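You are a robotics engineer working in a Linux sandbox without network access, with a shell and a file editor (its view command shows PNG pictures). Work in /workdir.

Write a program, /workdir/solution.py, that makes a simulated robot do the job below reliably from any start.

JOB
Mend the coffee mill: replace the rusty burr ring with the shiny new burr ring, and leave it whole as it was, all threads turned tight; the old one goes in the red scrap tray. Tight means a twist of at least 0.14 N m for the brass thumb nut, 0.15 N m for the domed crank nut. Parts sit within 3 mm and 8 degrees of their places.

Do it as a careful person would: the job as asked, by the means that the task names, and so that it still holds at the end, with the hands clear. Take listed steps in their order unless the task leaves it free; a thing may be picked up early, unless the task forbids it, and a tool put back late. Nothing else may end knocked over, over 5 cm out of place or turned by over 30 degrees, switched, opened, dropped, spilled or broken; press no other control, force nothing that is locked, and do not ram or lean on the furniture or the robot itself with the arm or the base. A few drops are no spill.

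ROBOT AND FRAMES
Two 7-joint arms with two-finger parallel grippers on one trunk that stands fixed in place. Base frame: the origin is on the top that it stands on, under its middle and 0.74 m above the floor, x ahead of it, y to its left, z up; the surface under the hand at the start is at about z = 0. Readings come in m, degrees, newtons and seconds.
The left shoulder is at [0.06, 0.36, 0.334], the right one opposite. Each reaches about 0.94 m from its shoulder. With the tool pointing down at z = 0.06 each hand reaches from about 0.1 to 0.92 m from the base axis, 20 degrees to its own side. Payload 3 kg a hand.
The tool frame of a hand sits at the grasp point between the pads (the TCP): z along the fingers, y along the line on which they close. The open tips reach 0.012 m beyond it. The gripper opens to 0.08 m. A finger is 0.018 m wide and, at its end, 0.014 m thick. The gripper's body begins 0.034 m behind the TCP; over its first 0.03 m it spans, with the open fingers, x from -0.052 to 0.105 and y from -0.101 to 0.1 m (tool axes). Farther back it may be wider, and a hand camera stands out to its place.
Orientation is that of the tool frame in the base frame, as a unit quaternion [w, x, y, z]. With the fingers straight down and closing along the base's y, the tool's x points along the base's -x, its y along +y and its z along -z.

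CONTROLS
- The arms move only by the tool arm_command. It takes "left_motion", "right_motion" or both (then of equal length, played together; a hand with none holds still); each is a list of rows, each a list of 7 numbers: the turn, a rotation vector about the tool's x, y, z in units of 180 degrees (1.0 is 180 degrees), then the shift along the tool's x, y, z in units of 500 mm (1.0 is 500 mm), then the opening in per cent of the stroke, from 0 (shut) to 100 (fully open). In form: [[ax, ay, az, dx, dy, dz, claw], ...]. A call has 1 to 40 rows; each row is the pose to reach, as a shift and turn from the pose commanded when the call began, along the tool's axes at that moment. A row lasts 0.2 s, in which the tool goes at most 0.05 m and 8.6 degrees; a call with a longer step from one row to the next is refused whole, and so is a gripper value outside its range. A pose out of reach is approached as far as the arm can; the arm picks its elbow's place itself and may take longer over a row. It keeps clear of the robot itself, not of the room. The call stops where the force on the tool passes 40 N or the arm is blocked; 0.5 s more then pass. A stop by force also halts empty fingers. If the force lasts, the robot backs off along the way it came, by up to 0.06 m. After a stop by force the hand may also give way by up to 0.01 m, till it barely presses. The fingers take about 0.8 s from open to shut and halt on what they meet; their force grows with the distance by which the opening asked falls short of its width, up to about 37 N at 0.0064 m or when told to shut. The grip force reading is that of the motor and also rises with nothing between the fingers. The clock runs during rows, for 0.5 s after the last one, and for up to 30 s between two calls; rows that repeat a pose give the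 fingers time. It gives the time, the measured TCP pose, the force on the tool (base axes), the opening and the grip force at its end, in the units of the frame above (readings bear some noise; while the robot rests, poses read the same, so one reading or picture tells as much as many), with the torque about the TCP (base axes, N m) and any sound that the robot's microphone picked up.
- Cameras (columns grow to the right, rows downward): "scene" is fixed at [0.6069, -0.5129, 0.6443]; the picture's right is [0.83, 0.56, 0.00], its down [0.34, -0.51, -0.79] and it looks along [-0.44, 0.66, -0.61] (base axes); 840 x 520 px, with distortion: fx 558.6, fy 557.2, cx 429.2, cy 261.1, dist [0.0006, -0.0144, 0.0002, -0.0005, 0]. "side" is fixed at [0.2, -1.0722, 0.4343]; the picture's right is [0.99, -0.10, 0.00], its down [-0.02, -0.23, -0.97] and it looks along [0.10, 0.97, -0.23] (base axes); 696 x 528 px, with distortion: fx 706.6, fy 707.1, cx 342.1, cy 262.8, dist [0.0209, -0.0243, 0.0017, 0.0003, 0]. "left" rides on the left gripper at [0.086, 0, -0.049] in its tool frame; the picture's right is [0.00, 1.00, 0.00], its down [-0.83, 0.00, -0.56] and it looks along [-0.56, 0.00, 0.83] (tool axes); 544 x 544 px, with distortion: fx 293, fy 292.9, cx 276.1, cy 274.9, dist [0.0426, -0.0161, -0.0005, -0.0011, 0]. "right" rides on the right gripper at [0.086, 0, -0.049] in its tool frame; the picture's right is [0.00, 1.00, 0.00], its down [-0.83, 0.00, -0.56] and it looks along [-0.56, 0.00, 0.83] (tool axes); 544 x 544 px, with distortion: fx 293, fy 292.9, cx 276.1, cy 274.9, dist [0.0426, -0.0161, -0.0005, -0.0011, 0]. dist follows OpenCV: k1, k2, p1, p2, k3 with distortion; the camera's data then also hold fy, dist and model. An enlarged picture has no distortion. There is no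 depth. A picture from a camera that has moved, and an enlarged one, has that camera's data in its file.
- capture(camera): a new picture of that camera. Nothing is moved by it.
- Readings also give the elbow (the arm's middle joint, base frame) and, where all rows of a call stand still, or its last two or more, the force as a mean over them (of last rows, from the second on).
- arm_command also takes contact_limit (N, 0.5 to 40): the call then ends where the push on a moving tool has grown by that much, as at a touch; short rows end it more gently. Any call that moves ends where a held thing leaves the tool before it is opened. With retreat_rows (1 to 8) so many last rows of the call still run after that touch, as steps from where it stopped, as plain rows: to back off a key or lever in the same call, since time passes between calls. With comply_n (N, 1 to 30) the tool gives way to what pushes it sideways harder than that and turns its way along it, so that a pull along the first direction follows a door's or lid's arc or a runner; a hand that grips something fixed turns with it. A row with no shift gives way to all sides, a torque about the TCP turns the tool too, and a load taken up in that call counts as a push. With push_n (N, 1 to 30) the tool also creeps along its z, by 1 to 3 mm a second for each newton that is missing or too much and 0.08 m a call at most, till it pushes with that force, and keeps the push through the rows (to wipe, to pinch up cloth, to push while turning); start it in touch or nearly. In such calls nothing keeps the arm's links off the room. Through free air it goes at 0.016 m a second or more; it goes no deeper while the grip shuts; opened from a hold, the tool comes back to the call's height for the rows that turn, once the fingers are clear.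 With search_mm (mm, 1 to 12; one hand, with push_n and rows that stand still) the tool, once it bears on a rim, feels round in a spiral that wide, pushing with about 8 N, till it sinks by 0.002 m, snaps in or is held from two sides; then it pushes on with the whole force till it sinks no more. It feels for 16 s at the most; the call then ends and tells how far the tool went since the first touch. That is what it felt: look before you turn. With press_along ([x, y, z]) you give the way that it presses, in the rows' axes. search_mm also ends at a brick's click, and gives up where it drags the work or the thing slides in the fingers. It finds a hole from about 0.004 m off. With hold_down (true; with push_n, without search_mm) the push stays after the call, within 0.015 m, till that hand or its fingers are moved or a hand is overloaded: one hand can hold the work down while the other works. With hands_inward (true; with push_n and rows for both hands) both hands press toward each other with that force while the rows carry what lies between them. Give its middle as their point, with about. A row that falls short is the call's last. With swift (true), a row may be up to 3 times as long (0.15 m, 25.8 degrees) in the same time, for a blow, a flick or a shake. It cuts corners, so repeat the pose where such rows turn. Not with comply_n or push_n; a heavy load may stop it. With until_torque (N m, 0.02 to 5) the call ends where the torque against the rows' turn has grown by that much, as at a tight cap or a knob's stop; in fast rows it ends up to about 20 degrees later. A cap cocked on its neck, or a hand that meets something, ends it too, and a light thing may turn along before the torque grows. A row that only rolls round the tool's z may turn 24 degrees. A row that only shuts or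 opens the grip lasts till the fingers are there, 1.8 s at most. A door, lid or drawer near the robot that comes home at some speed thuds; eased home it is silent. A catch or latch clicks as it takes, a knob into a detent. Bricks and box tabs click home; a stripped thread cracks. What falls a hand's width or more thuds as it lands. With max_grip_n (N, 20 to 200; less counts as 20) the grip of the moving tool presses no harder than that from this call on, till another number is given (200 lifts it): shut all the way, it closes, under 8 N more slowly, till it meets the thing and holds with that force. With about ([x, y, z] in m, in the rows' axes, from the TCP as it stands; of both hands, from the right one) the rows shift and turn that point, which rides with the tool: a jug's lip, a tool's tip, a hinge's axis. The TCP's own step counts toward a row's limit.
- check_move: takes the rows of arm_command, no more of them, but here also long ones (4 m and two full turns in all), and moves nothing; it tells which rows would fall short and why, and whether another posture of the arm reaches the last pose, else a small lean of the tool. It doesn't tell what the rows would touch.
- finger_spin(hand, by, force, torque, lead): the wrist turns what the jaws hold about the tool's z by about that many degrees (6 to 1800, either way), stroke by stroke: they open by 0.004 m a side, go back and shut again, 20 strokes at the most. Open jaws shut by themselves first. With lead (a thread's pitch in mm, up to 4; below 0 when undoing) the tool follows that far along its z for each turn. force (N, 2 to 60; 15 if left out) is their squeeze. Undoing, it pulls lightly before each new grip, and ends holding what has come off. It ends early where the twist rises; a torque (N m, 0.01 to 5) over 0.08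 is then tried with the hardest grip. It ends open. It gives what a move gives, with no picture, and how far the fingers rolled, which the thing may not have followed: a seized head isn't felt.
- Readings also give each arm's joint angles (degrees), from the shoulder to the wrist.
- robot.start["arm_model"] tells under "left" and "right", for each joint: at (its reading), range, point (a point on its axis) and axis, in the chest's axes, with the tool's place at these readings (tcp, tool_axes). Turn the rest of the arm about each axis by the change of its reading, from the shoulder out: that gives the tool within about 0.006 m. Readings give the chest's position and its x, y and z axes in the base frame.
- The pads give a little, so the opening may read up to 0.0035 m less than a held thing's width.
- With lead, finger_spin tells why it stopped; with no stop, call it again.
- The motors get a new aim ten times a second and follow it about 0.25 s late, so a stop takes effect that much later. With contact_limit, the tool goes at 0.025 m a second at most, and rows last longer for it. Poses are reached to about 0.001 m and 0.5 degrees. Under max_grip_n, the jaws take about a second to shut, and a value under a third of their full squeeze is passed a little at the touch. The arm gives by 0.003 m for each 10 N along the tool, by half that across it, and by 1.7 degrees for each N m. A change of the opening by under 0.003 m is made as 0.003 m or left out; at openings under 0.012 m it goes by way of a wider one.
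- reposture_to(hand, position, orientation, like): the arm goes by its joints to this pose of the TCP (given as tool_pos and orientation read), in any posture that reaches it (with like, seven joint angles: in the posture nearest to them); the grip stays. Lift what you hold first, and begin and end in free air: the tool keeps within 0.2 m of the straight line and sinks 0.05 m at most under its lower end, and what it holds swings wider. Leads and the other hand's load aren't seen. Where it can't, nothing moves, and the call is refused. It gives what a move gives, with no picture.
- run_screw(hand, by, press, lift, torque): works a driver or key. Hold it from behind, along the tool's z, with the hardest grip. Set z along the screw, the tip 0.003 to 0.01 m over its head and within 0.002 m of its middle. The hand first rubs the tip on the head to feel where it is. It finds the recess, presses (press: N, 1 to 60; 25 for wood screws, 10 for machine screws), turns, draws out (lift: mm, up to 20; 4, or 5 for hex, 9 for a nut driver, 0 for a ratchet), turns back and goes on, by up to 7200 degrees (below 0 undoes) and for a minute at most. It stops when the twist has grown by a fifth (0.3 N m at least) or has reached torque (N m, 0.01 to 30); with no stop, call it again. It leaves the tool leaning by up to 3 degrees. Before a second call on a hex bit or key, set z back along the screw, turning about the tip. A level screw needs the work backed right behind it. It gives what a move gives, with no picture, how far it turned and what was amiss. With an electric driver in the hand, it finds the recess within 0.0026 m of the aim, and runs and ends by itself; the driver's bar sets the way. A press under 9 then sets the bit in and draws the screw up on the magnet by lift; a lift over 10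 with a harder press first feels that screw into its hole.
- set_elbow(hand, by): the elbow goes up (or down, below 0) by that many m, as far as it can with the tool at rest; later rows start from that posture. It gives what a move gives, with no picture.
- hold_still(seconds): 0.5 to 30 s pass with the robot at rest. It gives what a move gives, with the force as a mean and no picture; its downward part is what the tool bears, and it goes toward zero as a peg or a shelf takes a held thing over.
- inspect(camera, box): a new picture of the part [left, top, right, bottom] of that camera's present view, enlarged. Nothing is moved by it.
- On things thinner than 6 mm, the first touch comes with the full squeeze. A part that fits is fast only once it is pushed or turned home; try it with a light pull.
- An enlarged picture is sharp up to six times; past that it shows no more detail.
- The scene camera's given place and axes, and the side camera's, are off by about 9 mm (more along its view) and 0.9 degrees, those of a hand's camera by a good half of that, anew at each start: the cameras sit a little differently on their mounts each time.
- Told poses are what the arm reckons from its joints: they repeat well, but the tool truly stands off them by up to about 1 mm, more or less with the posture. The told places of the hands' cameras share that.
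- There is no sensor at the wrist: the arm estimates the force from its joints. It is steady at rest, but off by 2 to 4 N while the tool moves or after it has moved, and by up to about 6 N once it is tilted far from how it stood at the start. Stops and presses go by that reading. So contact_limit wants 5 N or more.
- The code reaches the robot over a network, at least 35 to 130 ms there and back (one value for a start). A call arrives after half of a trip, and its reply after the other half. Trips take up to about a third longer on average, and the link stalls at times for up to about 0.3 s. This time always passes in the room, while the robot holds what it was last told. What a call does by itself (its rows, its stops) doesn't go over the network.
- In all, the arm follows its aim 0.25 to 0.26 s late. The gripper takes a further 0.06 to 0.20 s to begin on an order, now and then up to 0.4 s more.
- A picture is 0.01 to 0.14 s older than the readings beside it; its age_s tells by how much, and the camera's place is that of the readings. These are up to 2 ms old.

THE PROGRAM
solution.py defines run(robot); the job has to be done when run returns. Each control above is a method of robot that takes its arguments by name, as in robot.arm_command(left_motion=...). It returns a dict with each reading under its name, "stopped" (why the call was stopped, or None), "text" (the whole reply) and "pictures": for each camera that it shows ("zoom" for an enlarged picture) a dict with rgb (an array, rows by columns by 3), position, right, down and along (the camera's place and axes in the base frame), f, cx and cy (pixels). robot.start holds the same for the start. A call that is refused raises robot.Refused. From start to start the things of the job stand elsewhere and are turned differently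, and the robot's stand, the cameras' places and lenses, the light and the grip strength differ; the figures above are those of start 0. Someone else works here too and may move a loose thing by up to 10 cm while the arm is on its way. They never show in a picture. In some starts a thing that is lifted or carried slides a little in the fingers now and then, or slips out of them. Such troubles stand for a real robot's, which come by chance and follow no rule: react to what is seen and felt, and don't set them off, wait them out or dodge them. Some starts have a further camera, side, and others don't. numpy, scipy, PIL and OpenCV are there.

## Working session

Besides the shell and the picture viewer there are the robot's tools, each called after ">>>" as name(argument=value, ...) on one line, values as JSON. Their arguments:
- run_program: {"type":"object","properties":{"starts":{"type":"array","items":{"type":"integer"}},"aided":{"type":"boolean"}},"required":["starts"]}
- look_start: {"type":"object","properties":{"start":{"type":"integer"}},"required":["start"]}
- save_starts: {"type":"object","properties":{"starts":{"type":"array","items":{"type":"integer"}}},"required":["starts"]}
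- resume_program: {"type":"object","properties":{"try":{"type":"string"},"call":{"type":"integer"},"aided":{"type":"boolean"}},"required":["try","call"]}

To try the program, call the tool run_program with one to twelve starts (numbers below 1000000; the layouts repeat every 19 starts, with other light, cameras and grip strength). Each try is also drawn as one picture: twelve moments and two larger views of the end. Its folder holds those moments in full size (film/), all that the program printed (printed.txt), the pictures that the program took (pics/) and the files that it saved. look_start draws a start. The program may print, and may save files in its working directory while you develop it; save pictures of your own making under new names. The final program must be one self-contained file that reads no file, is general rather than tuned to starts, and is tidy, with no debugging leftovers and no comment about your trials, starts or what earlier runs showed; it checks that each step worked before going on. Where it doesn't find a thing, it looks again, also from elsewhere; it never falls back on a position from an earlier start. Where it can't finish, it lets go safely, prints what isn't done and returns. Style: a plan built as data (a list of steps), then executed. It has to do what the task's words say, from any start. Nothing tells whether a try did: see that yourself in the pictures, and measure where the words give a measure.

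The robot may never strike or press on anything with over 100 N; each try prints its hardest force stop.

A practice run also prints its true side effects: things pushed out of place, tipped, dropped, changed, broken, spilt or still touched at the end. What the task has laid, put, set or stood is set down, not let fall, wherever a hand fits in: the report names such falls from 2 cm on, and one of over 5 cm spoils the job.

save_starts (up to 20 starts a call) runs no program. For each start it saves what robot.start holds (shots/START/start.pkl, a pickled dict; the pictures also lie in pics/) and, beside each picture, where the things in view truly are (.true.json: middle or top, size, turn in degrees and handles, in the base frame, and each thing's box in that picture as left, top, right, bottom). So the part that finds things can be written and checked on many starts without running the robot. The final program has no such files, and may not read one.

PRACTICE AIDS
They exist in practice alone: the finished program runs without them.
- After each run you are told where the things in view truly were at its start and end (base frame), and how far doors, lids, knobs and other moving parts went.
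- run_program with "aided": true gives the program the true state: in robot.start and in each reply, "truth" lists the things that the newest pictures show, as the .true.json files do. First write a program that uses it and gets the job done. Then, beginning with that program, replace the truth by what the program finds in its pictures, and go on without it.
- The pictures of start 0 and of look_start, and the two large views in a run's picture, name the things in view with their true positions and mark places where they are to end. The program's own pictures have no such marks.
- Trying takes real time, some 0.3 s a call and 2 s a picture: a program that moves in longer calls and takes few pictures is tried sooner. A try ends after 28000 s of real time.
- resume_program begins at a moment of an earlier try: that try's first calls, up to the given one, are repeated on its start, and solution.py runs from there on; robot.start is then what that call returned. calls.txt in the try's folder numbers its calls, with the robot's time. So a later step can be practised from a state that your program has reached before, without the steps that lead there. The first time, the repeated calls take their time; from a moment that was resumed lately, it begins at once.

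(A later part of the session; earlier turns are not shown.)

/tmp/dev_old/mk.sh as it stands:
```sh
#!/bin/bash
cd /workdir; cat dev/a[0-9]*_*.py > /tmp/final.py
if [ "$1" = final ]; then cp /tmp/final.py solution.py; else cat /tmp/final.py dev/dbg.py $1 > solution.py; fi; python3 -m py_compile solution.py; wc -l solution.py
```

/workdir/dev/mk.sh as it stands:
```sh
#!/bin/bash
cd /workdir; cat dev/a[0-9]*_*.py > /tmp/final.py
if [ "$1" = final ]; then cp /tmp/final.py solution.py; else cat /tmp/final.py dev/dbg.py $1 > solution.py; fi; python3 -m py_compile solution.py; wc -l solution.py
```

```bash
cd /workdir; cat dev/a1_frames.py dev/a2_shapes.py
```

```text
"""Mend the coffee mill: strip it, swap the burr ring, build it up again and tighten the nuts."""
from collections import namedtuple
from contextlib import suppress
from functools import partial
from itertools import product

import cv2
import numpy as np
from scipy.spatial import ConvexHull
from scipy.spatial.transform import Rotation

# ---------------------------------------------------------------- frames

UP = np.array([0.0, 0.0, 1.0])
FINGERS_DOWN = np.diag([-1.0, 1.0, -1.0])


def vec(x, y, z=0.0):
    return np.array([x, y, z], float)


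def turn(axis, degrees):
    return Rotation.from_euler(axis, degrees, degrees=True).as_matrix()


def heading(degrees):
    return vec(np.cos(np.radians(degrees)), np.sin(np.radians(degrees)))


def bearing(v):
    return np.degrees(np.arctan2(v[1], v[0]))


def wrap(degrees, period=360.0):
    return (degrees + period / 2) % period - period / 2


def unit(v):
    return v / np.maximum(np.linalg.norm(v, axis=-1, keepdims=True), 1e-12)


def level_gap(a, b):
    return float(np.hypot(a[0] - b[0], a[1] - b[1]))


def rotvec(R):
    return Rotation.from_matrix(R).as_rotvec()


class Pose:
    """A rigid frame: origin p and axes R."""

    def __init__(self, p, R=np.eye(3)):
        self.p, self.R = np.array(p, float), np.array(R, float)

    def __matmul__(self, other):
        return Pose(self.p + self.R @ other.p, self.R @ other.R)

    def inv(self):
        return Pose(-self.R.T @ self.p, self.R.T)

    def out(self, points):
        return np.asarray(points, float) @ self.R.T + self.p

    def into(self, points):
        return (np.asarray(points, float) - self.p) @ self.R

    def shifted(self, by):
        return Pose(self.p + by, self.R)

    def raised(self, dz):
        return self.shifted(dz * UP)

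    def at_height(self, z):
        return self.raised(z - self.p[2])

    def spun(self, degrees):
        """Turned about the vertical through its own origin."""
        return Pose(self.p, turn('z', degrees) @ self.R)

    def nudged(self, twist):
        """Shifted and turned (a rotation vector) along its own axes."""
        return self @ Pose(twist[:3], Rotation.from_rotvec(twist[3:]).as_matrix())

    def toward(self, other, share):
        step = Rotation.from_rotvec(share * rotvec(self.R.T @ other.R)).as_matrix()
        return Pose(self.p + share * (other.p - self.p), self.R @ step)

    def angle_to(self, other):
        return float(np.degrees(np.linalg.norm(rotvec(self.R.T @ other.R))))

    @property
    def yaw(self):
        return bearing(self.R[:, 0])

    @property
    def tilt(self):
        return float(np.degrees(np.arccos(np.clip(self.R[2, 2], -1, 1))))


def standing(p, yaw=0.0):
    return Pose(p, turn('z', yaw))


def tool(p, yaw, tilt=0.0):
    """Fingers down, the camera looking toward yaw; a positive tilt swings the camera up over the TCP."""
    return Pose(p, turn('z', yaw) @ FINGERS_DOWN @ turn('y', tilt))


# ---------------------------------------------------------------- shapes of the things

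class Shape:
    """Convex pieces (corners, planes) and the edges that a picture can show (two ends, two face normals)."""

    def __init__(self, pieces=(), edges=()):
        self.pieces, self.edges = list(pieces), np.reshape(edges, (-1, 4, 3))

    def __add__(self, other):
        return Shape(self.pieces + other.pieces, np.concatenate([self.edges, other.edges]))

    def placed(self, pose):
        pieces = []
        for corners, planes in self.pieces:
            normals = planes[:, :3] @ pose.R.T
            pieces.append((pose.out(corners), np.c_[normals, planes[:, 3] - normals @ pose.p]))
        return Shape(pieces, np.concatenate([pose.out(self.edges[:, :2]), self.edges[:, 2:] @ pose.R.T], 1))

    def at(self, x, y, z=0.0):
        return self.placed(Pose((x, y, z)))

    def plain(self):
        """The same bulk, with no edges to match."""
        return Shape(self.pieces)

    @property
    def corners(self):
        return np.concatenate([corners for corners, _ in self.pieces])

    def distance(self, points):
        """A lower bound of the distance from each point."""
        nearest = np.full(points.shape[:-1], np.inf)
        for corners, planes in self.pieces:
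            gap = np.linalg.norm(points - np.clip(points, corners.min(0), corners.max(0)), axis=-1)
            near = gap < 0.14
            beyond = (points[near] @ planes[:, :3].T + planes[:, 3]).max(-1)
            gap[near] = np.where(beyond < 0, beyond, np.maximum(beyond, gap[near]))
            nearest = np.minimum(nearest, gap)
        return nearest

    def hides(self, points, eye):
        hidden = np.zeros(len(points), bool)
        for _, planes in self.pieces:
            near = points @ planes[:, :3].T + planes[:, 3] + 2e-4
            rise = planes[:, :3] @ eye + planes[:, 3] - near
            crossing = -near / np.where(np.abs(rise) < 1e-9, 1e-9, rise)
            enters = np.where(rise < 0, crossing, 0).max(1, initial=0)
            hidden |= enters < np.where(rise >= 0, crossing, 1).min(1, initial=1)
        return hidden


def solid(corners):
    hull = ConvexHull(corners)
    normals = hull.equations[:, :3]
    edges = [[*hull.points[np.delete(hull.simplices[face], k)], normals[face], normals[other]]
             for face in range(len(normals)) for k, other in enumerate(hull.neighbors[face])
             if other > face and normals[face] @ normals[other] < 0.99999]
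    return Shape([(hull.points[hull.vertices], np.unique(hull.equations.round(7), axis=0))], edges)


def layer(outline, z):
    return np.c_[outline, np.full(len(outline), z)]


def prism(outline, low, high):
    return solid(np.r_[layer(outline, low), layer(outline, high)])


def disc(radius, sides=32):
    return np.array([radius * heading(360 * i / sides)[:2] for i in range(sides)])


def oblong(length, width):
    return np.array([(1, 1), (-1, 1), (-1, -1), (1, -1)]) * [length / 2, width / 2]


def lathe(*profile, sides=32):
    """A convex body of revolution from (radius, height) pairs."""
    return solid(np.concatenate([layer(disc(radius, sides), z) for radius, z in profile]))


def rod(a, b, radius):
    ends = Rotation.align_vectors([b - a], [UP])[0].apply(layer(disc(radius, 10), 0))
    return solid(np.r_[a + ends, b + ends])


def mark(outline, z):
    """The rim of a hole or hollow in a level face."""
    points = layer(outline, z)
    return Shape(edges=[[a, b, UP, -UP] for a, b in zip(points, np.roll(points, -1, 0))])


def mirrored(quarter):
    quarter = np.array(quarter)
    half = np.r_[quarter, quarter[::-1] * [-1, 1]]
    return np.r_[half, -half]


STUD_REACH, STUD_BEARING, PLATE_TOP = 0.068, 45.0, 0.090
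STUDS = [STUD_REACH * heading(STUD_BEARING + half_turn) for half_turn in (0, 180)]
KNOB_REACH, PITCH, THREAD_LENGTH = 0.079, 0.001, 0.006

RING_OUTLINE = mirrored([(0.0228, 0.0), (0.0197, 0.0114), (0.0131, 0.018)])
RING = prism(RING_OUTLINE, 0, 0.022) + mark(disc(0.0138), 0.022)
THUMB_NUT = lathe((0.007, 0), (0.007, 0.005)) + lathe((0.0108, 0.004), (0.0108, 0.016)) + mark(disc(0.0033, 16), 0.016)
DOME_NUT = (lathe((0.0073, 0), (0.0073, 0.006)) + lathe((0.012, 0.0052), (0.012, 0.0139)) +
            lathe((0.011, 0.013), (0.011, 0.017), (0.004, 0.019)) + mark(disc(0.011), 0.017))
KNOB = (lathe((0.0058, 0.005), (0.0058, 0.014), sides=16) + mark(disc(0.008), 0.038) +
        lathe((0.0058, 0.0127), (0.012, 0.019), (0.012, 0.0318), (0.008, 0.038)))
CRANK = (lathe((0.01, 0), (0.01, 0.014)) + mark(oblong(0.008, 0.008), 0.014) +
         prism(oblong(0.084, 0.0112), 0, 0.0053).at(0.042, 0) + KNOB.at(KNOB_REACH, 0))
HOPPER = (prism(mirrored([(0.0788, 0.0088), (0.0768, 0.0108)]), 0, 0.005) + lathe((0.0294, 0.004), (0.0294, 0.016)) +
          lathe((0.028, 0.016), (0.028, 0.022)).plain() + lathe((0.028, 0.022), (0.031, 0.04), (0.0317, 0.056), sides=48) +
          mark(disc(0.0289, 48), 0.056) + mark(disc(0.01), 0.0567) +
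          mark(disc(0.0036, 16), 0.005).at(STUD_REACH, 0) + mark(disc(0.0036, 16), 0.005).at(-STUD_REACH, 0))
BOX = (prism(oblong(0.136, 0.136), 0, 0.008) + prism(oblong(0.116, 0.116), 0, 0.086) +
       prism(oblong(0.128, 0.128), 0.082, PLATE_TOP) + prism(oblong(0.016, 0.02), 0.023, 0.04).at(0, -0.066).plain() +
       lathe((0.005, 0.1), (0.005, 0.147), sides=16) + prism(oblong(0.007, 0.007), 0.146, 0.161) +
       lathe((0.003, 0.16), (0.003, 0.174), sides=16) +
       sum((lathe((0.003, 0.089), (0.003, 0.108), sides=16).at(*stud) for stud in STUDS), Shape()))
TRAY_FLOOR = 0.004
TRAY = (Shape(edges=prism(mirrored([(0.065, 0.042), (0.0627, 0.0477), (0.057, 0.05)]), 0, 0.022).edges) +
        sum((prism(oblong(0.116, 0.003), 0, 0.022).at(0, side * 0.048) + prism(oblong(0.003, 0.086), 0, 0.022).at(side * 0.063, 0)
             for side in (-1, 1)), Shape()).plain())
LEAFLET = solid([(x, y, z) for x in (-0.21, 0.21) for y, z in ((0, 0), (0.139, 0.265), (0.193, 0))])


def finger_shape(width):
    """Both fingers in the tool frame."""
    pad = prism(oblong(0.018, 0.014), -0.0063, 0.009).at(0, 0.007)
    stem = solid(np.r_[layer(oblong(0.018, 0.012) + [0, 0.01], -0.006), layer(oblong(0.024, 0.024) + [0, 0.032], -0.04)])
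    finger = (pad + stem).plain().at(0, width / 2)
    return finger + finger.placed(standing(np.zeros(3), 180))
```

```bash
cd /workdir; cat dev/a3_sight.py dev/a4_search.py
```

```text
# ---------------------------------------------------------------- matching shapes to pictures

LENS_DIP = 34.23
NOMINAL_MOUNT = Pose((0.0861, 0, -0.0497), turn('y', -LENS_DIP) @ turn('z', 90))
MOUNT_PLAY = np.array([0.004, 0.004, 0.007, 0.01, 0.01, 0.01])
ON_TABLE = np.array([0.02, 0.02, 0, 0, 0, 0.3])


class View:
    """An undistorted picture of the hand camera, with the tool pose, the fingers and their load at that moment."""

    def __init__(self, picture, hand, mount):
        self.image = picture['rgb'].astype(np.float32)
        self.f, self.centre = picture['f'], np.array([picture['cx'], picture['cy']])
        axes = Rotation.from_matrix(np.array([picture['right'], picture['down'], picture['along']]).T).as_matrix()
        self.tool = Pose(picture['position'], axes) @ NOMINAL_MOUNT.inv()
        self.hand, self.mount = hand.placed(self.tool), mount
        self.soft = cv2.GaussianBlur(16 * np.sqrt(self.image + 6), (0, 0), 1.0)

    @property
    def camera(self):
        return self.tool @ self.mount

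    def pixels(self, points, camera=None):
        local = (camera or self.camera).into(points)
        return self.centre + self.f * local[..., :2] / np.maximum(local[..., 2:], 1e-3)

    def holds(self, pixels, border=3):
        return ((pixels > border) & (pixels < np.array(self.image.shape[1::-1]) - 1 - border)).all(-1)

    def outline(self, shape, others=Shape(), spacing=6.0):
        """Points along the edges of a placed shape that show here, and the directions across them in the picture."""
        eye = self.camera.p
        a, b, first, second = shape.edges.transpose(1, 0, 2)
        front = [((eye - a) * normal).sum(1) > 0 for normal in (first, second)]
        shown = (front[0] != front[1]) | (front[0] & ((first * second).sum(1) < 0.5))
        a, b = a[shown], b[shown]
        span = self.pixels(b) - self.pixels(a)
        ends = np.cumsum(np.minimum(np.linalg.norm(span, axis=1), 2000) + 1e-9)
        along = np.arange(spacing / 2, ends[-1] if len(ends) else 0, spacing)
        edge = np.searchsorted(ends, along)
        share = (ends[edge] - along) / np.diff(ends, prepend=0)[edge]
        points, across = a[edge] + share[:, None] * (b - a)[edge], unit(span[edge, ::-1] * [1, -1])
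        inside = self.holds(self.pixels(points))
        points, across = points[inside], across[inside]
        seen = ~(shape + others + self.hand).hides(points, eye)
        return points[seen], across[seen]

    def edge_offsets(self, pixels, across, reach):
        """For each pixel: how far across the likeliest edge lies, and how sure (0 to 1) that edge is."""
        steps = np.arange(-np.ceil(reach) - 2, np.ceil(reach) + 3)
        line = pixels[:, None] + steps[:, None] * across[:, None]
        profile = 0
        for side in (-2, 0, 2):
            at = (line + side * (across[:, ::-1] * [1, -1])[:, None]).astype(np.float32)
            profile = profile + cv2.remap(self.soft, at, None, cv2.INTER_LINEAR, borderMode=cv2.BORDER_REPLICATE) / 3
        slope = np.linalg.norm(profile[:, 2:] - profile[:, :-2], axis=2) / 2
        before, here, after = slope[:, :-2], slope[:, 1:-1], slope[:, 2:]
        sure = np.where((here >= before) & (here > after), here ** 2 / (here ** 2 + 36), 0)
        rows = np.arange(len(pixels))
        best = (sure * here ** 0.3 * np.exp(-0.5 * (steps[2:-2] / (0.7 * reach)) ** 2)).argmax(1)
        before, here, after = before[rows, best], here[rows, best], after[rows, best]
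        return steps[2:-2][best] + 0.5 * (after - before) / np.maximum(2 * here - before - after, 1e-6), sure[rows, best]


def match(views, shape, pose, freedom, reach, others=Shape(), mount_play=np.zeros(6)):
    """Moves a shape (and, given mount_play, the camera on the hand) till its edges lie on those of the pictures.

    freedom is the expected error of the pose along and about its own axes, reach how far off (m) an edge may be at
    first. Gives the pose and the share of the shape's edges that the pictures bear out.
    """
    spread, mount = np.r_[freedom, mount_play], views[0].mount
    free, state, support = np.flatnonzero(spread), np.zeros(12), 0.0
    for gap in np.r_[np.geomspace(reach, 0.0006, 7), 0.0005, 0.0005]:
        now = pose.nudged(state[:6])
        slopes, misses, weights, borne = [], [], [], []
        for view in views:
            view.mount = mount.nudged(state[6:])
            points, across = view.outline(shape.placed(now), others)
            if not len(points):
                continue
            pixels = view.pixels(points)
            span = max(2.5, gap * view.f / np.median(np.linalg.norm(points - view.camera.p, axis=1)))
            offset, sure = view.edge_offsets(pixels, across, span)
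            moved = [view.pixels(pose.nudged(trial[:6]).out(now.into(points)), view.tool @ mount.nudged(trial[6:]))
                     for trial in state + 1e-5 * np.eye(12)[free]]
            slopes.append(((moved - pixels) * across).sum(2).T / 1e-5 / span)
            misses.append(offset / span)
            weights.append(sure)
            borne.extend(sure * (np.abs(offset) < 0.6 * span))
        if len(borne) < 12:
            return now, 0.0
        slopes, misses, weights, step = np.concatenate(slopes), np.concatenate(misses), np.concatenate(weights), np.zeros(len(free))
        for _ in range(4):
            weighted = slopes.T * weights / (1 + ((misses - slopes @ step) / 0.35) ** 2)
            step = np.linalg.solve(weighted @ slopes + np.diag(spread[free] ** -2.0),
                                   weighted @ misses - state[free] / spread[free] ** 2)
        state[free] += step
        support = float(np.mean(borne))
    for view in views:
        view.mount = mount.nudged(state[6:])
    return pose.nudged(state[:6]), support


# ---------------------------------------------------------------- finding things by their colours

CELL = 0.004
PLAN_X, PLAN_Y = np.arange(-0.14, 0.8, CELL), np.arange(-0.62, 0.62, CELL)
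PLAN_GRID = np.stack(np.meshgrid(PLAN_X, PLAN_Y, indexing='ij'), -1)


def ramp(values, low, high):
    return np.clip((values - low) / (high - low), 0, 1)


def colour_maps(view):
    """How much (0 to 1) each pixel of a wide view has each colour, judged against the table top."""
    rgb = cv2.GaussianBlur(view.image, (0, 0), 1.0) + 4
    rgb /= np.median(rgb[60:330, 100:444].reshape(-1, 3), axis=0)
    value, spread = rgb.max(2), np.ptp(rgb, axis=2) + 1e-6
    hue = (rgb[..., 1] - rgb[..., 2]) / spread + 2 * (rgb[..., 0] < 0.9 * value)
    vivid = ramp(spread / value, 0.18, 0.33)
    bare = (1 - vivid) * ramp(value, 0.35, 0.55)
    red, brass = vivid * ramp(hue, 0.25, 0.15), vivid * ramp(hue, 0.5, 0.6) * ramp(hue, 1.2, 1.0)
    return {'bare': bare, 'filled': 1 - bare, 'dark': ramp(value, 0.8, 0.4), 'red': red, 'brass': brass,
            'brown': vivid * ramp(hue, 0.15, 0.25) * ramp(hue, 0.65, 0.55)}


def covered(view, shape, margin=3):
    """The pixels that a placed shape takes up."""
    mask = np.zeros(view.image.shape[:2], np.uint8)
    for corners, _ in shape.pieces:
        ahead = corners[view.camera.into(corners)[:, 2] > 0.01]
        if len(ahead) > 2:
            cv2.fillConvexPoly(mask, cv2.convexHull(view.pixels(ahead).astype(np.int32)), 1)
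    return cv2.dilate(mask, np.ones((2 * margin + 1,) * 2, np.uint8)) > 0


def colour_search(views, probes, period, others=Shape(), count=3):
    """The likeliest places (score up to 1, pose) of a thing, given as (colour, weight, height, outline points) probes."""
    yaws = np.arange(0, period, 3.0) if period else [0.0]
    sights = [(view, colour_maps(view), ~covered(view, others + view.hand)) for view in views]
    scores = np.ones((len(yaws), len(PLAN_X), len(PLAN_Y)), np.float32)
    for colour, weight, z, points in probes:
        level, votes = np.dstack([PLAN_GRID, np.full(PLAN_GRID.shape[:2], z)]), 0
        for view, colours, seen in sights:
            votes = votes + cv2.remap(np.dstack([colours[colour] * seen, seen]).astype(np.float32),
                                      view.pixels(level).astype(np.float32), None, cv2.INTER_LINEAR)
        border = int(np.linalg.norm(points, axis=1).max() / CELL) + 2
        agreement = np.pad((votes[..., 0] + 0.02) / (votes[..., 1] + 0.05), border)
        for score, yaw in zip(scores, yaws):
            cells = border + np.rint(points @ turn('z', yaw)[:2, :2].T / CELL).astype(int)
            mean = sum(agreement[i:i + len(PLAN_X), j:j + len(PLAN_Y)] for i, j in cells) / len(cells)
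            score *= mean ** (weight / sum(probe[1] for probe in probes))
    found, best = [], cv2.GaussianBlur(scores.max(0), (0, 0), 0.7)
    for _ in range(count):
        i, j = np.unravel_index(best.argmax(), best.shape)
        found.append((float(best[i, j]), standing(vec(*PLAN_GRID[i, j]), yaws[scores[:, i, j].argmax()])))
        best[np.linalg.norm(PLAN_GRID - PLAN_GRID[i, j], axis=2) < 0.035] = 0
    return found


def rim(length, width, step=0.015):
    """Points along the sides of an oblong."""
    corners = oblong(length, width)
    return np.concatenate([np.linspace(a, b, int(np.linalg.norm(b - a) / step) + 1, endpoint=False)
                           for a, b in zip(corners, np.roll(corners, -1, 0))])


def on_page(colour, weight, up, across):
    """A probe on the leaning page of the leaflet, `up` from its lower edge."""
    return colour, weight, 0.883 * up, np.array([(x, 0.469 * up) for x in across])


BOX_COLOURS = [('filled', 2, PLATE_TOP, rim(0.116, 0.116)), ('filled', 2, 0.008, rim(0.124, 0.124)),
               ('brown', 1, PLATE_TOP, rim(0.1, 0.1)), ('bare', 1, PLATE_TOP, rim(0.144, 0.144))]
TRAY_COLOURS = [('red', 1, 0.022, rim(0.118, 0.088)), ('red', 1, 0.004, rim(0.06, 0.04)), ('bare', 1, 0.022, rim(0.146, 0.116))]
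RING_COLOURS = [('dark', 2, 0.018, disc(0.005, 6)), ('bare', 1, 0.022, disc(0.018, 12)), ('bare', 1, 0, disc(0.042, 16))]
RUSTY_RING_COLOURS = [('filled', 1, 0.022, disc(0.018, 12)), ('brown', 1, 0.022, disc(0.018, 12)), ('bare', 1, 0, disc(0.042, 16))]
THUMB_NUT_COLOURS = [('brass', 2, 0.012, disc(0.006, 6)), ('bare', 1, 0, disc(0.028, 12))]
DOME_NUT_COLOURS = [('dark', 2, 0.008, disc(0.01, 8)), ('bare', 1, 0, disc(0.028, 12))]
CRANK_COLOURS = [('dark', 1, 0.004, np.linspace((0, 0), (0.06, 0), 8)), ('brown', 1, 0.03, disc(0.005, 4) + [KNOB_REACH, 0]),
                 ('bare', 1, 0, rim(0.14, 0.056) + [0.04, 0])]
HOPPER_COLOURS = [('dark', 1, 0.005, np.array([(x, 0) for x in (-0.075, -0.06, -0.045, 0.045, 0.06, 0.075)])),
                  ('filled', 1, 0.04, disc(0.022, 8)), ('bare', 1, 0, rim(0.19, 0.11))]
LEAFLET_COLOURS = [on_page('brown', 2, 0.034, (-0.12, -0.102, -0.084, 0.072, 0.095, 0.118)),
                   on_page('brown', 2, 0.06, (-0.12, -0.102, -0.084, 0.072, 0.095, 0.112)),
                   on_page('bare', 2, 0.04, (-0.19, -0.15, -0.055, 0, 0.048, 0.145, 0.19)),
                   on_page('brown', 1, 0.124, (-0.165, -0.14, -0.064, -0.04)),
                   on_page('bare', 1, 0.124, (-0.195, -0.102, 0, 0.115, 0.155)),
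                   on_page('brown', 1, 0.208, (-0.165, -0.14, -0.06, -0.04, 0.02, 0.08, 0.14, 0.165)),
                   on_page('bare', 1, 0.235, (-0.19, -0.102, -0.008, 0.112, 0.195))]
```

```bash
cd /workdir; cat dev/a5_reach.py dev/a6_arm.py; cat dev/dbg.py; cat dev/sl.sh
```

```text
# ---------------------------------------------------------------- reach and clearance

class Chain:
    """Forward and inverse kinematics of one arm, for many postures at once."""

    def __init__(self, start, side):
        model = start['arm_model'][side]
        chest = Pose(start['chest position'], np.array(start['chest axes']).T)
        self.at, self.limits = np.radians(model['at']), np.radians(model['range'])
        self.points, self.axes = chest.out(model['point']), unit(np.array(model['axis']) @ chest.R.T)
        self.tcp = chest @ Pose(model['tcp'], Rotation.from_matrix(np.array(model['tool_axes']).T).as_matrix())
        self.shoulder = self.points[0]

    def forward(self, Q):
        R, t = np.tile(np.eye(3), (len(Q), 1, 1)), np.zeros((len(Q), 3))
        points, axes = [], []
        for i, (point, axis) in enumerate(zip(self.points, self.axes)):
            points.append(R @ point + t)
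            axes.append(R @ axis)
            K, a = np.cross(np.eye(3), axis), (Q[:, i] - self.at[i])[:, None, None]
            R = R @ (np.eye(3) + np.sin(a) * K + (1 - np.cos(a)) * (K @ K))
            t = points[-1] - R @ point
        return R @ self.tcp.p + t, R @ self.tcp.R, np.stack(points, 1), np.stack(axes, 1)

    def solve(self, goal, Q, rounds=25):
        """Postures near Q that reach the goal, and which of them do."""
        for _ in range(rounds):
            p, R, points, axes = self.forward(Q)
            error = np.c_[goal.p - p, 0.3 * rotvec(goal.R @ R.transpose(0, 2, 1))]
            reached = np.linalg.norm(error, axis=1) < 5e-4
            if reached.all():
                break
            J = np.concatenate([np.cross(axes, p[:, None] - points), 0.3 * axes], 2)
            step = (J @ np.linalg.solve(J.transpose(0, 2, 1) @ J + 1e-4 * np.eye(6), error[..., None]))[..., 0]
            step *= np.minimum(1, 0.5 / (np.abs(step).max(1, keepdims=True) + 1e-9))
            Q = np.clip(Q + step, self.limits[:, 0], self.limits[:, 1])
        return Q, reached

    def seeds(self, goal):
        """Elbow-up postures with several swivels, wrist bends and rolls, as starts for solve."""
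        facing = np.radians(bearing(goal.p - self.shoulder)) * np.sign(self.axes[0][2])
        return np.array([[facing - s, 0.3, s, 2.1, w, 0.7, r] for s in (-0.7, 0.0, 0.5, 1.0)
                         for w in (-1.6, 0.0, 1.6) for r in (-2.9, -0.8, 1.3)])

    def slack(self, Q):
        """Degrees left to the nearest joint limit."""
        return np.degrees(np.minimum(Q - self.limits[:, 0], self.limits[:, 1] - Q).min(1))

    def balls(self, Q):
        """Centres of the balls (radii LINK_RADII) that stand for the links from the upper arm to the wrist."""
        p, R, points, axes = self.forward(Q)
        shoulder, upper, elbow, wrist = points[:, 0], points[:, 2], points[:, 3], points[:, 4]
        back = -R[:, :, 2]
        bend = elbow + unit(np.cross(axes[:, 3], axes[:, 4])) * 0.0825
        bend = wrist + axes[:, 4] * ((bend - wrist) * axes[:, 4]).sum(1, keepdims=True)
        return np.stack([0.5 * (shoulder + upper), upper, elbow, bend, 0.67 * bend + 0.33 * wrist,
                         0.33 * bend + 0.67 * wrist, wrist, p + 0.24 * back, p + 0.19 * back, p + 0.14 * back], 1)


LINK_RADII = np.array([0.07, 0.08, 0.1, 0.075, 0.065, 0.075, 0.085, 0.055, 0.055, 0.048])
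MAST = (lathe((0.047, 0), (0.047, 0.1), sides=12) + prism(oblong(0.162, 0.05), 0.085, 0.118).at(-0.009, 0) +
        rod(vec(0, 0, 0.1), vec(-0.16, 0, 1.0), 0.022))
PEDESTAL = (prism(oblong(0.16, 0.19), 0, 0.08).at(-0.08, 0) + lathe((0.095, 0), (0.09, 0.06), (0.07, 0.15), sides=12) +
            lathe((0.07, 0.15), (0.07, 0.4), sides=12))
BACK_WALL = prism(oblong(0.4, 2.0), 0, 1.2).at(0.89, 0)


def hand_balls(width, load=Shape()):
    """The gripper, its camera and what it holds, as balls (x, y, z, radius) in the tool frame."""
    balls = [(0, y, z, 0.023) for y in np.linspace(-0.08, 0.08, 9) for z in (-0.055, -0.085)]
    balls += [(0.091, 0, -0.064, 0.021), (0.06, 0, -0.085, 0.01), (-0.04, 0, -0.058, 0.018), (-0.04, 0, -0.074, 0.018)]
    balls += [(0, -0.065, -0.127, 0.03), (0, 0.07, -0.118, 0.02)]
    for side in (-1, 1):
        balls += [(0, side * (width / 2 + 0.007), 0.002, 0.01), (0, side * (width / 2 + 0.016), -0.022, 0.012)]
    for corners, _ in load.pieces:
        balls += [(*corner, 0.002) for corner in corners[::1 + len(corners) // 12]]
    return np.array(balls)


def between(start, goal, shift, angle):
    """Poses along the straight way from start to goal, in steps of at most shift and angle."""
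    count = int(max(1, np.ceil(np.linalg.norm(goal.p - start.p) / shift), np.ceil(start.angle_to(goal) / angle - 1e-6)))
    return [start.toward(goal, (i + 1) / count) for i in range(count)]


Route = namedtuple('Route', 'merit path posture choice')
COMFORTABLE = 1.87


class Planner:
    """Finds postures in which the working arm follows a path, clear of the robot itself and of the things."""

    def __init__(self, chain):
        self.chain, self.body = chain, MAST
        self.own_pedestal = PEDESTAL.at(*chain.shoulder[:2])

    def mind(self, idle_chain, joints):
        """Takes in how the other arm stands."""
        _, _, points, axes = idle_chain.forward(joints[None])
        shoulder, across = idle_chain.shoulder, 0.11 * axes[0, 1]
        self.body = (MAST + PEDESTAL.at(*shoulder[:2]) + rod(shoulder - across, shoulder + across, 0.07) +
                     rod(shoulder, points[0, 3], 0.07))

    def link_room(self, Q, things):
        balls = self.chain.balls(Q)
        room = np.minimum((self.body + BACK_WALL + things).distance(balls), balls[..., 2])
        room[:, 5:] = np.minimum(room[:, 5:], self.own_pedestal.distance(balls[:, 5:]))
        return (room - LINK_RADII).min(1)

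    def hand_room(self, poses, balls, things):
        centres = np.array([pose.out(balls[:, :3]) for pose in poses])
        return ((self.body + self.own_pedestal + BACK_WALL + things).distance(centres) - balls[:, 3]).min()

    def swing_room(self, start, goal, balls, things):
        """The least clearance on the way by the joints from one posture to another."""
        Q = np.linspace(start, goal, 24)
        p, R, _, _ = self.chain.forward(Q)
        return min(self.link_room(Q, things).min(), self.hand_room(map(Pose, p, R), balls, things), p[:, 2].min() - 0.1)

    def follow(self, path, balls, things, hand_things):
        """The merit (up to 2) of a path and the best posture to begin it in, or None."""
        poses = path[:1] + [pose for a, b in zip(path, path[1:]) for pose in between(a, b, 0.05, 24)]
        room = self.hand_room(poses, balls, hand_things)
        if room < 0.002:
            return None
        first, reached = self.chain.solve(path[0], self.chain.seeds(path[0]), 30)
        first = first[reached]
        Q, trail = first, []
        for pose in poses:
            if not len(Q):
                return None
            Q, reached = self.chain.solve(pose, Q, 8)
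            kept = reached & (self.chain.slack(Q) > 2)
            first, Q, trail = first[kept], Q[kept], [step[kept] for step in trail + [Q]]
        if not len(Q):
            return None
        flat = np.concatenate(trail)
        slack = self.chain.slack(flat).reshape(len(trail), -1).min(0)
        room = np.minimum(room, self.link_room(flat, things).reshape(len(trail), -1).min(0))
        merit = np.minimum(slack / 15, 1) + np.minimum(room / 0.025, 1) - np.abs(first[:, [2, 4]]) @ [0.35, 0.1]
        best = np.where(room > 0, merit, -9).argmax()
        return (merit[best], first[best]) if room[best] > 0 else None

    def routes(self, options, balls, things, hand_things):
        """The usable ones of some (drawback, path, choice) options, best first; the search ends at a comfortable one."""
        routes = []
        for drawback, path, choice in sorted(options, key=lambda option: option[0]):
            if routes and routes[0].merit > COMFORTABLE - drawback:
                break
            followed = self.follow(path, balls, things, hand_things)
            if followed:
                routes = sorted(routes + [Route(followed[0] - drawback, path, followed[1], choice)], key=lambda route: -route.merit)
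        return routes


# ---------------------------------------------------------------- driving an arm

ROW_SHIFT, ROW_TURN, ROW_ROLL, MAX_ROWS, FULL_OPENING = 0.04, 8.0, 23.9, 40, 0.08


class Trouble(Exception):
    """A step did not go as planned."""


class Arm:
    """One arm: its last readings, the pose it was last told (aim), its moves and its camera."""

    def __init__(self, robot, side):
        self.robot, self.side, self.chain = robot, side, Chain(robot.start, side)
        self.note(robot.start)
        self.aim, self.opening, self.mount = self.pose, min(self.width, FULL_OPENING), NOMINAL_MOUNT
        self.lens = robot.start['pictures'][side]

    def note(self, reply):
        w, x, y, z = reply[self.side + '_orientation']
        self.pose = Pose(reply[self.side + '_tool_pos'], Rotation.from_quat([x, y, z, w]).as_matrix())
        self.joints = np.radians(reply[self.side + '_joint angles'])
        self.width = reply[self.side + '_gripper_width']
        self.force = np.array(reply[self.side + '_ft_force'])
        self.torque = np.array(reply[self.side + '_wrist_torque'])
        self.stopped = reply.get('stopped') or ('out of reach' if 'out of reach' in reply.get('text', '') else None)

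    @property
    def sag(self):
        """How far the tool stands above (or below) its aim."""
        return self.pose.p[2] - self.aim.p[2]

    def rows(self, path):
        rows, turned = [], np.zeros(3)
        for pose, opening in path:
            local = self.aim.inv() @ pose
            shortest = rotvec(local.R) / np.pi
            turned = min(shortest, shortest - 2 * unit(shortest), key=lambda way, last=turned: np.linalg.norm(way - last))
            rows.append([*turned.tolist(), *(local.p / 0.5).tolist(), float(100 * min(opening / FULL_OPENING, 1))])
        return {self.side + '_motion': rows}

    def reaches(self, poses):
        """Whether the robot says that it can pass through these poses from where it stands."""
        return 'fall short' not in self.robot.check_move(**self.rows([(pose, self.opening) for pose in poses]))['text']

    def play(self, path, **limits):
        """Runs a list of (pose, opening) and tells whether it ran to its end."""
        for first in range(0, len(path), MAX_ROWS):
            part = path[first:first + MAX_ROWS]
            self.note(self.robot.arm_command(**self.rows(part), **limits))
            self.aim, self.opening = part[-1]
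            if self.stopped:
                self.aim = self.pose
                return False
        return True

    def go(self, goal, opening=None, shift=ROW_SHIFT, rest=0, **limits):
        local = self.aim.inv() @ goal
        rolls_only = np.abs(np.r_[local.p[:2], local.R[:2, 2]]).max() < 1e-7
        poses = between(self.aim, goal, shift, ROW_ROLL if rolls_only else ROW_TURN) + [goal] * rest
        return self.play([(pose, self.opening if opening is None else opening) for pose in poses], **limits)

    def grip(self, opening):
        return self.play([(self.aim, opening)])

    def feel_in(self):
        """Presses the held thing down and feels round in a spiral till it sinks."""
        self.play([(self.aim, 0)] * 3, push_n=8, search_mm=3, press_along=(-self.aim.R[2]).tolist())
        self.aim = self.pose

    def resists(self, twist):
        """Whether the nut between the fingers withstands this twist (N m) in the way that tightens it."""
        reply = self.robot.finger_spin(hand=self.side, by=12, force=60, torque=twist, lead=1000 * PITCH)
        self.note(reply)
        self.aim, self.opening = self.pose, self.width
        return 'torque asked' in (reply['stopped'] or '')

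    def swing(self, goal, joints):
        """Goes by the joints to a pose in free air; tells whether the robot agreed to."""
        x, y, z, w = Rotation.from_matrix(goal.R).as_quat().tolist()
        try:
            self.note(self.robot.reposture_to(hand=self.side, position=goal.p.tolist(), orientation=[w, x, y, z],
                                              like=np.degrees(joints).tolist()))
        except self.robot.Refused:
            return False
        self.aim = self.pose if self.stopped else goal
        return True

    def fold(self, degrees):
        """Goes to these joint angles."""
        p, R, _, _ = self.chain.forward(np.radians([degrees]))
        self.swing(Pose(p[0], R[0]), np.radians(degrees))

    def insist(self, done):
        if not done:
            raise Trouble(f'the {self.side} arm was stopped: {self.stopped}')

    def look(self, point=None, size=0.0, load=Shape()):
        """A picture of `size` m round a point, or of all that the camera sees; the load may hide some of it."""
        side = len(self.lens['rgb'])
        middle, half = np.full(2, side / 2), side / 2
        if point is not None:
            x, y, depth = (self.pose @ self.mount).into(point)
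            half = np.clip(self.lens['f'] * size / 2 / max(depth, 0.02), side / 12, half)
            middle = [self.lens['cx'], self.lens['cy']] + self.lens['f'] * np.array([x, y]) / max(depth, 0.02)
        left, top = np.clip(middle - half, 0, side - 2 * half).astype(int).tolist()
        box = [left, top, left + int(2 * half), top + int(2 * half)]
        picture = self.robot.inspect(camera=self.side, box=box)['pictures']['zoom']
        return View(picture, finger_shape(self.width) + load, self.mount)


# ---- debugging wrappers (development only)
import builtins,traceback,pickle,time,functools
_print=builtins.print
def log(*a):
    with open('log.txt','a') as f: _print(*a,file=f)
def print(*a): _print(*a); log('PRINT',*a)
_S=dict(calls=0,t=0,truth={},views=[],depth=0,robot=None,mender=None)
def _p(P): return 'None' if P is None else f'({P.p[0]:.4f},{P.p[1]:.4f},{P.p[2]:.4f}|{P.yaw:.1f},{P.tilt:.1f})'
def _d(P): return f'{(P.p*1000).round(1)}{np.degrees(rotvec(P.R)).round(1)}'
_SH={'coffee mill box':'box','shiny new burr ring':'new','rusty burr ring':'rusty','copper hopper':'hopper','mill crank':'crank','brass thumb nut':'thumb','domed crank nut':'dome','red scrap tray':'tray','leaflet':'leaf'}
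class Spy:
    def __init__(s,r): s._r=r; s.start=_S['start']=r.start; s.Refused=r.Refused
    def __getattr__(s,n):
        f=getattr(s._r,n)
        def g(**k):
            try: r=f(**k)
            except s.Refused as e: log('  REFUSED',n,str(e)[:200]); raise
            _S['calls']+=1; _S['t']=r.get('time',_S['t'])
            if n=='check_move':
                if 'fall short' in r['text']: log('  CHECK',r['text'][:260].replace('\n',' '))
                return r
            ex=' | '.join(l for l in r['text'].split('\n') if not l.startswith(('left_','right_','chest','time','head','stops so far'))).split('joints allow')[0]
            if n!='inspect':
                h='left' if 'left_motion' in k or k.get('hand')=='left' else 'right'; m=k.get(h+'_motion',[])
                log(f"    #{_S['calls']} t{_S['t']} {h[0].upper()}{n[:3]}{len(m)} p{np.round(r[h+'_tool_pos'],4).tolist()} F{r[h+'_ft_force']} Tz{r[h+'_wrist_torque'][2]} w{r[h+'_gripper_width']} g{r[h+'_gripper_force']} J{np.round(r[h+'_joint angles']).astype(int).tolist()}",r['stopped'] or '',ex[:200] if len(ex)>12 else '')
            ch=[]; seen={}
            for x in r.get('truth',[]):
                if x['name'] in _SH:
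                    nm=_SH[x['name']]; seen.setdefault(nm,[]).append((x.get('centre'),x.get('yaw'),x.get('tilt')))
            for nm,v in seen.items():
                if _S['truth'].get(nm)!=v: ch.append(f'{nm}{v}'); _S['truth'][nm]=v
            if ch: log('        T',' '.join(ch))
            return r
        return g
def _wrap(cls,name,pre=None,post=None):
    f=getattr(cls,name)
    @functools.wraps(f)
    def g(s,*a,**k):
        nm=' '.join(x.name for x in a if isinstance(x,Thing))
        if pre: log(f'  {name} {nm}',pre(s,*a,**k) if callable(pre) else '')
        t0=time.process_time(); r=f(s,*a,**k)
        if post: log(f'  ={name} {nm}',post(s,r,*a,**k))
        return r
    setattr(cls,name,g); return g
_look=Arm.look
def look(s,*a,**k):
    v=_look(s,*a,**k); v.no=_S['calls']; _S['views'].append(dict(no=v.no,width=s.width,mount=(s.mount.p,s.mount.R),truth=dict(_S['truth']))); return v
Arm.look=look
_match=match; _M=[]
def match(views,shape,pose,freedom,reach,others=Shape(),mount_play=np.zeros(6)):
    r=_match(views,shape,pose,freedom,reach,others,mount_play); nos=[v.no for v in views]; _S['best']=(nos,max(round(r[1],2),_S['best'][1] if _S.get('best',[0])[0]==nos else 0)); _S['last']=(nos,round(r[1],2)); return r
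def _state():
    m=_S['mender']; return {n:dict(met=t.met,fitted=t.fitted,rise=t.rise,known=t.known,pose=t.pose and (t.pose.p,t.pose.R)) for n,t in m.scene.things.items()}
def _rec(kind,thing,pose,**k):
    m=_S['mender']; _M.append(dict(kind=kind,name=thing.name,views=_S['last'][0],support=_S['last'][1],pose=(pose.p,pose.R),state=_state(),load=m.load and (m.load.part.name,m.load.inside.p,m.load.inside.R),**k))
    return ''
_wrap(Worker,'best_match',post=lambda s,r,t,*a:_rec('best',t,r[0])+f"{_p(r[0])} {_S['last']} was {_p(t.pose)}")
_wrap(Worker,'guesses',post=lambda s,r,t:[_p(x) for x in r])
_wrap(Worker,'calibrate',True,post=lambda s,r:f"{_p(s.scene.mill.pose)} {_d(NOMINAL_MOUNT.inv()@s.arm.mount)} {_S['last']}")
_wrap(Worker,'travel',lambda s,r:f'merit {r.merit:.2f} to {_p(r.path[0])} end {_p(r.path[-1])} q{np.degrees(r.posture).round()}')
_wrap(Mender,'check_load',post=lambda s,r,*a:(_S.update(last=_S['best']) or '')+_rec('hand',s.load.part,s.load.seen)+f"{s.load.part.name} {'fresh' if a else ''} inside {_d(s.load.inside@s.load.grip.hold)} seen {_d(s.load.seen@s.load.grip.hold)} {_S['last']}")
_wrap(Arm,'resists',post=lambda s,r,t:f'{t:.3f} {r}'); _wrap(Worker,'use',lambda s,a:a.side)
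_wrap(Mender,'lower',post=lambda s,r,g:f'err {(((s.arm.pose@s.load.inside).p-g.p)*1000).round(1)} F{s.arm.force} {s.load.part.name}')
_wrap(Mender,'misfit',post=lambda s,r,p,l:f"{_d(r) if isinstance(r,Pose) else r}")
_wrap(Arm,'feel_in',True)
for _n in ('take_off','pick_up','park','insert','unscrew','screw_down','find','recover'): _wrap(Mender,_n,True)
def _step(f,i):
    def g(m,*a):
        _S['mender']=m; _S['step']=i; log(f"STEP {getattr(f,'func',f).__name__} {a[0].name if a else ''} call {_S['calls']} t{_S['t']}")
        pickle.dump(_dump(m),open(f"state_{_S['calls']}.pkl",'wb'))
        return f(m,*a)
    return g
def _dump(m):
    P=lambda x:x and (x.p,x.R)
    return dict(things={n:dict(fitted=t.fitted,rise=t.rise,known=t.known,met=t.met,pose=P(t.pose)) for n,t in m.scene.things.items()},mount=P(m.right.mount),aim=P(m.arm.aim),opening=m.arm.opening,bare=np.packbits(m.bare),
        load=m.load and (m.load.part.name,P(m.load.grip.hold),tuple(m.load.grip[1:]),P(m.load.inside),P(m.load.seen)),step=_S.get('step'),model={k:_S['start'][k] for k in('arm_model','chest position','chest axes')})
PLAN=[(w,_step(f,i),n) for i,(w,f,n) in enumerate(PLAN)]
_run=run
def run(robot):
    try: _run(Spy(robot))
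    except Exception: print('EXC',traceback.format_exc()[-700:])
    if _S['mender']: pickle.dump(_dump(_S['mender']),open(f"state_{_S['calls']}.pkl",'wb'))
    log('END',_S['t'],_S['calls']); pickle.dump(dict(views=_S['views'],matches=_M),open('dbg.pkl','wb'))
sed -E 's/ (new|hopper|rusty|tray|leaf)\[\(\[[^]]*\][^]]*\]//g; s/ thumb\[\(\[[^]]*\][^]]*\][^]]*\]//; s/ J\[[^]]*\]//' | grep -v "^ *T$" | cut -c1-170
```

```bash
cd /workdir; bash dev/mk.sh
```

```text
1588 solution.py
```

>>> run_program(starts=[4,6,14,11], aided=true)

```text
start 4: the program ran to its end; ended at 1315 s after 630 calls; force stops 1, the hardest at 40 N; side effects: none; picture: runs/042_start4/film.png
truly, at the start (base frame, m): coffee mill box middle [0.206, 0.02, 0.087], turned -76.0 degrees; grounds drawer middle [0.19, 0.016, 0.031], turned -76.0 degrees; shiny new burr ring middle [0.089, -0.128, 0.011], turned -68.0 degrees; copper hopper middle [0.206, 0.02, 0.118], turned -31.0 degrees; mill crank middle [0.216, -0.019, 0.166], turned -76.0 degrees; brass thumb nut middle [0.264, -0.015, 0.103], turned -76.0 degrees; brass thumb nut middle [0.148, 0.055, 0.103], turned -76.0 degrees; domed crank nut middle [0.206, 0.02, 0.171], turned -76.0 degrees; scrap top [0.331, -0.286, 0.004], turned -84.0 degrees; leaflet middle [0.554, 0.088, 0.133], turned -98.0 degrees; red scrap tray middle [0.331, -0.286, 0.011], turned -84.0 degrees
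truly, at the end (base frame, m): coffee mill box middle [0.202, 0.021, 0.087], turned -75.0 degrees; grounds drawer middle [0.188, 0.016, 0.031], turned -75.0 degrees; shiny new burr ring middle [0.202, 0.02, 0.093], turned 105.0 degrees; copper hopper middle [0.202, 0.021, 0.118], turned -30.0 degrees; mill crank middle [0.212, -0.019, 0.165], turned -75.0 degrees; brass thumb nut middle [0.26, -0.014, 0.103], turned 122.0 degrees; brass thumb nut middle [0.143, 0.055, 0.103], turned -91.0 degrees; domed crank nut middle [0.202, 0.021, 0.17], turned -80.0 degrees; rusty burr ring middle [0.332, -0.285, 0.015], turned -180.0 degrees; scrap top [0.331, -0.286, 0.004], turned -84.0 degrees
The mill is mended.

start 6: the program ran to its end; ended at 1336 s after 641 calls; force stops 0; side effects: none; picture: runs/042_start6/film.png
truly, at the start (base frame, m): coffee mill box middle [0.272, 0.172, 0.087], turned -85.0 degrees; grounds drawer middle [0.256, 0.17, 0.031], turned -85.0 degrees; shiny new burr ring middle [0.055, 0.222, 0.011], turned -87.0 degrees; copper hopper middle [0.272, 0.172, 0.118], turned -40.0 degrees; mill crank middle [0.276, 0.131, 0.166], turned -85.0 degrees; brass thumb nut middle [0.324, 0.128, 0.103], turned -85.0 degrees; brass thumb nut middle [0.22, 0.216, 0.103], turned -85.0 degrees; domed crank nut middle [0.272, 0.172, 0.171], turned -85.0 degrees; scrap top [0.276, -0.087, 0.004], turned -102.0 degrees; leaflet middle [0.596, 0.172, 0.133], turned -93.0 degrees
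truly, at the end (base frame, m): coffee mill box middle [0.271, 0.174, 0.087], turned -84.0 degrees; grounds drawer middle [0.257, 0.173, 0.031], turned -85.0 degrees; shiny new burr ring middle [0.272, 0.174, 0.093], turned 96.0 degrees; copper hopper middle [0.271, 0.174, 0.118], turned -39.0 degrees; mill crank middle [0.274, 0.133, 0.166], turned -86.0 degrees; brass thumb nut middle [0.324, 0.131, 0.103], turned -159.0 degrees; brass thumb nut middle [0.218, 0.216, 0.103], turned -144.0 degrees; domed crank nut middle [0.271, 0.174, 0.17], turned 175.0 degrees; rusty burr ring middle [0.277, -0.087, 0.015], turned -180.0 degrees; scrap top [0.276, -0.087, 0.004], turned -102.0 degrees
The mill is mended.

start 14: the program ran to its end; ended at 1484 s after 696 calls; force stops 0; side effects: none; picture: runs/042_start14/film.png
truly, at the start (base frame, m): coffee mill box middle [0.171, 0.028, 0.087], turned -64.0 degrees; grounds drawer middle [0.157, 0.021, 0.031], turned -64.0 degrees; shiny new burr ring middle [0.031, -0.101, 0.011], turned -47.0 degrees; copper hopper middle [0.171, 0.028, 0.118], turned -19.0 degrees; mill crank middle [0.189, -0.009, 0.166], turned -64.0 degrees; brass thumb nut middle [0.235, 0.006, 0.103], turned -64.0 degrees; brass thumb nut middle [0.106, 0.05, 0.103], turned -64.0 degrees; domed crank nut middle [0.171, 0.028, 0.171], turned -64.0 degrees; scrap top [0.394, 0.112, 0.004], turned 4.0 degrees; leaflet middle [0.62, 0.058, 0.133], turned -85.0 degrees
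truly, at the end (base frame, m): coffee mill box middle [0.167, 0.027, 0.087], turned -66.0 degrees; grounds drawer middle [0.153, 0.021, 0.031], turned -66.0 degrees; shiny new burr ring middle [0.168, 0.027, 0.093], turned 114.0 degrees; copper hopper middle [0.167, 0.027, 0.118], turned -20.0 degrees; mill crank middle [0.184, -0.01, 0.165], turned -66.0 degrees; brass thumb nut middle [0.231, 0.003, 0.103], turned -143.0 degrees; brass thumb nut middle [0.104, 0.051, 0.103], turned -168.0 degrees; domed crank nut middle [0.167, 0.027, 0.17], turned -154.0 degrees; rusty burr ring middle [0.394, 0.114, 0.015], turned 90.0 degrees; scrap top [0.394, 0.112, 0.004], turned 4.0 degrees; leaflet middle [0.62, 0.058, 0.133], turned -85.0 degrees
fit the new burr ring: the new burr ring is not where it was
The mill is mended.

start 11: the program ran to its end; ended at 518 s after 238 calls; force stops 0; side effects: none; picture: runs/042_start11/film.png
truly, at the start (base frame, m): coffee mill box middle [0.272, 0.345, 0.087], turned -133.0 degrees; grounds drawer middle [0.26, 0.356, 0.031], turned -133.0 degrees; shiny new burr ring middle [0.381, 0.139, 0.011], turned 0.0 degrees; copper hopper middle [0.272, 0.345, 0.118], turned -88.0 degrees; mill crank middle [0.244, 0.315, 0.166], turned -133.0 degrees; brass thumb nut middle [0.274, 0.277, 0.103], turned -133.0 degrees; brass thumb nut middle [0.269, 0.413, 0.103], turned -133.0 degrees; domed crank nut middle [0.272, 0.345, 0.171], turned -133.0 degrees; rusty burr ring middle [0.272, 0.345, 0.093], turned -133.0 degrees; scrap top [0.168, 0.023, 0.004], turned -121.0 degrees; leaflet middle [0.562, 0.236, 0.133], turned -94.0 degrees
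truly, at the end (base frame, m): coffee mill box middle [0.271, 0.344, 0.087], turned -132.0 degrees; grounds drawer middle [0.26, 0.354, 0.031], turned -132.0 degrees; shiny new burr ring middle [0.381, 0.139, 0.011], turned 0.0 degrees; copper hopper middle [0.425, -0.152, 0.028], turned -33.0 degrees; mill crank middle [0.496, -0.321, 0.019], turned 59.0 degrees; brass thumb nut middle [0.256, 0.124, 0.008], turned 147.0 degrees; brass thumb nut middle [0.304, 0.052, 0.008], turned 142.0 degrees; domed crank nut middle [0.328, -0.02, 0.01], turned 175.0 degrees; rusty burr ring middle [0.272, 0.344, 0.093], turned -132.0 degrees; scrap top [0.168, 0.023, 0.004], turned -121.0 degrees; leaflet middle [0.562, 0.236, 0.133], turned -94.0 degrees
scrap the rusty burr ring: the hand finds no way there
scrap the rusty burr ring: the hand finds no way there
scrap the rusty burr ring: the hand finds no way there
scrap the rusty burr ring: the hand finds no way there
scrap the rusty burr ring: the hand finds no way there
Not done: scrap the rusty burr ring; fit the new burr ring; fit the hopper; screw on the first thumb nut; screw on the second thumb nut; fit the crank; screw on the domed nut; turn back the crank; tighten the domed nut; square up the crank; check on the rusty burr ring
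```

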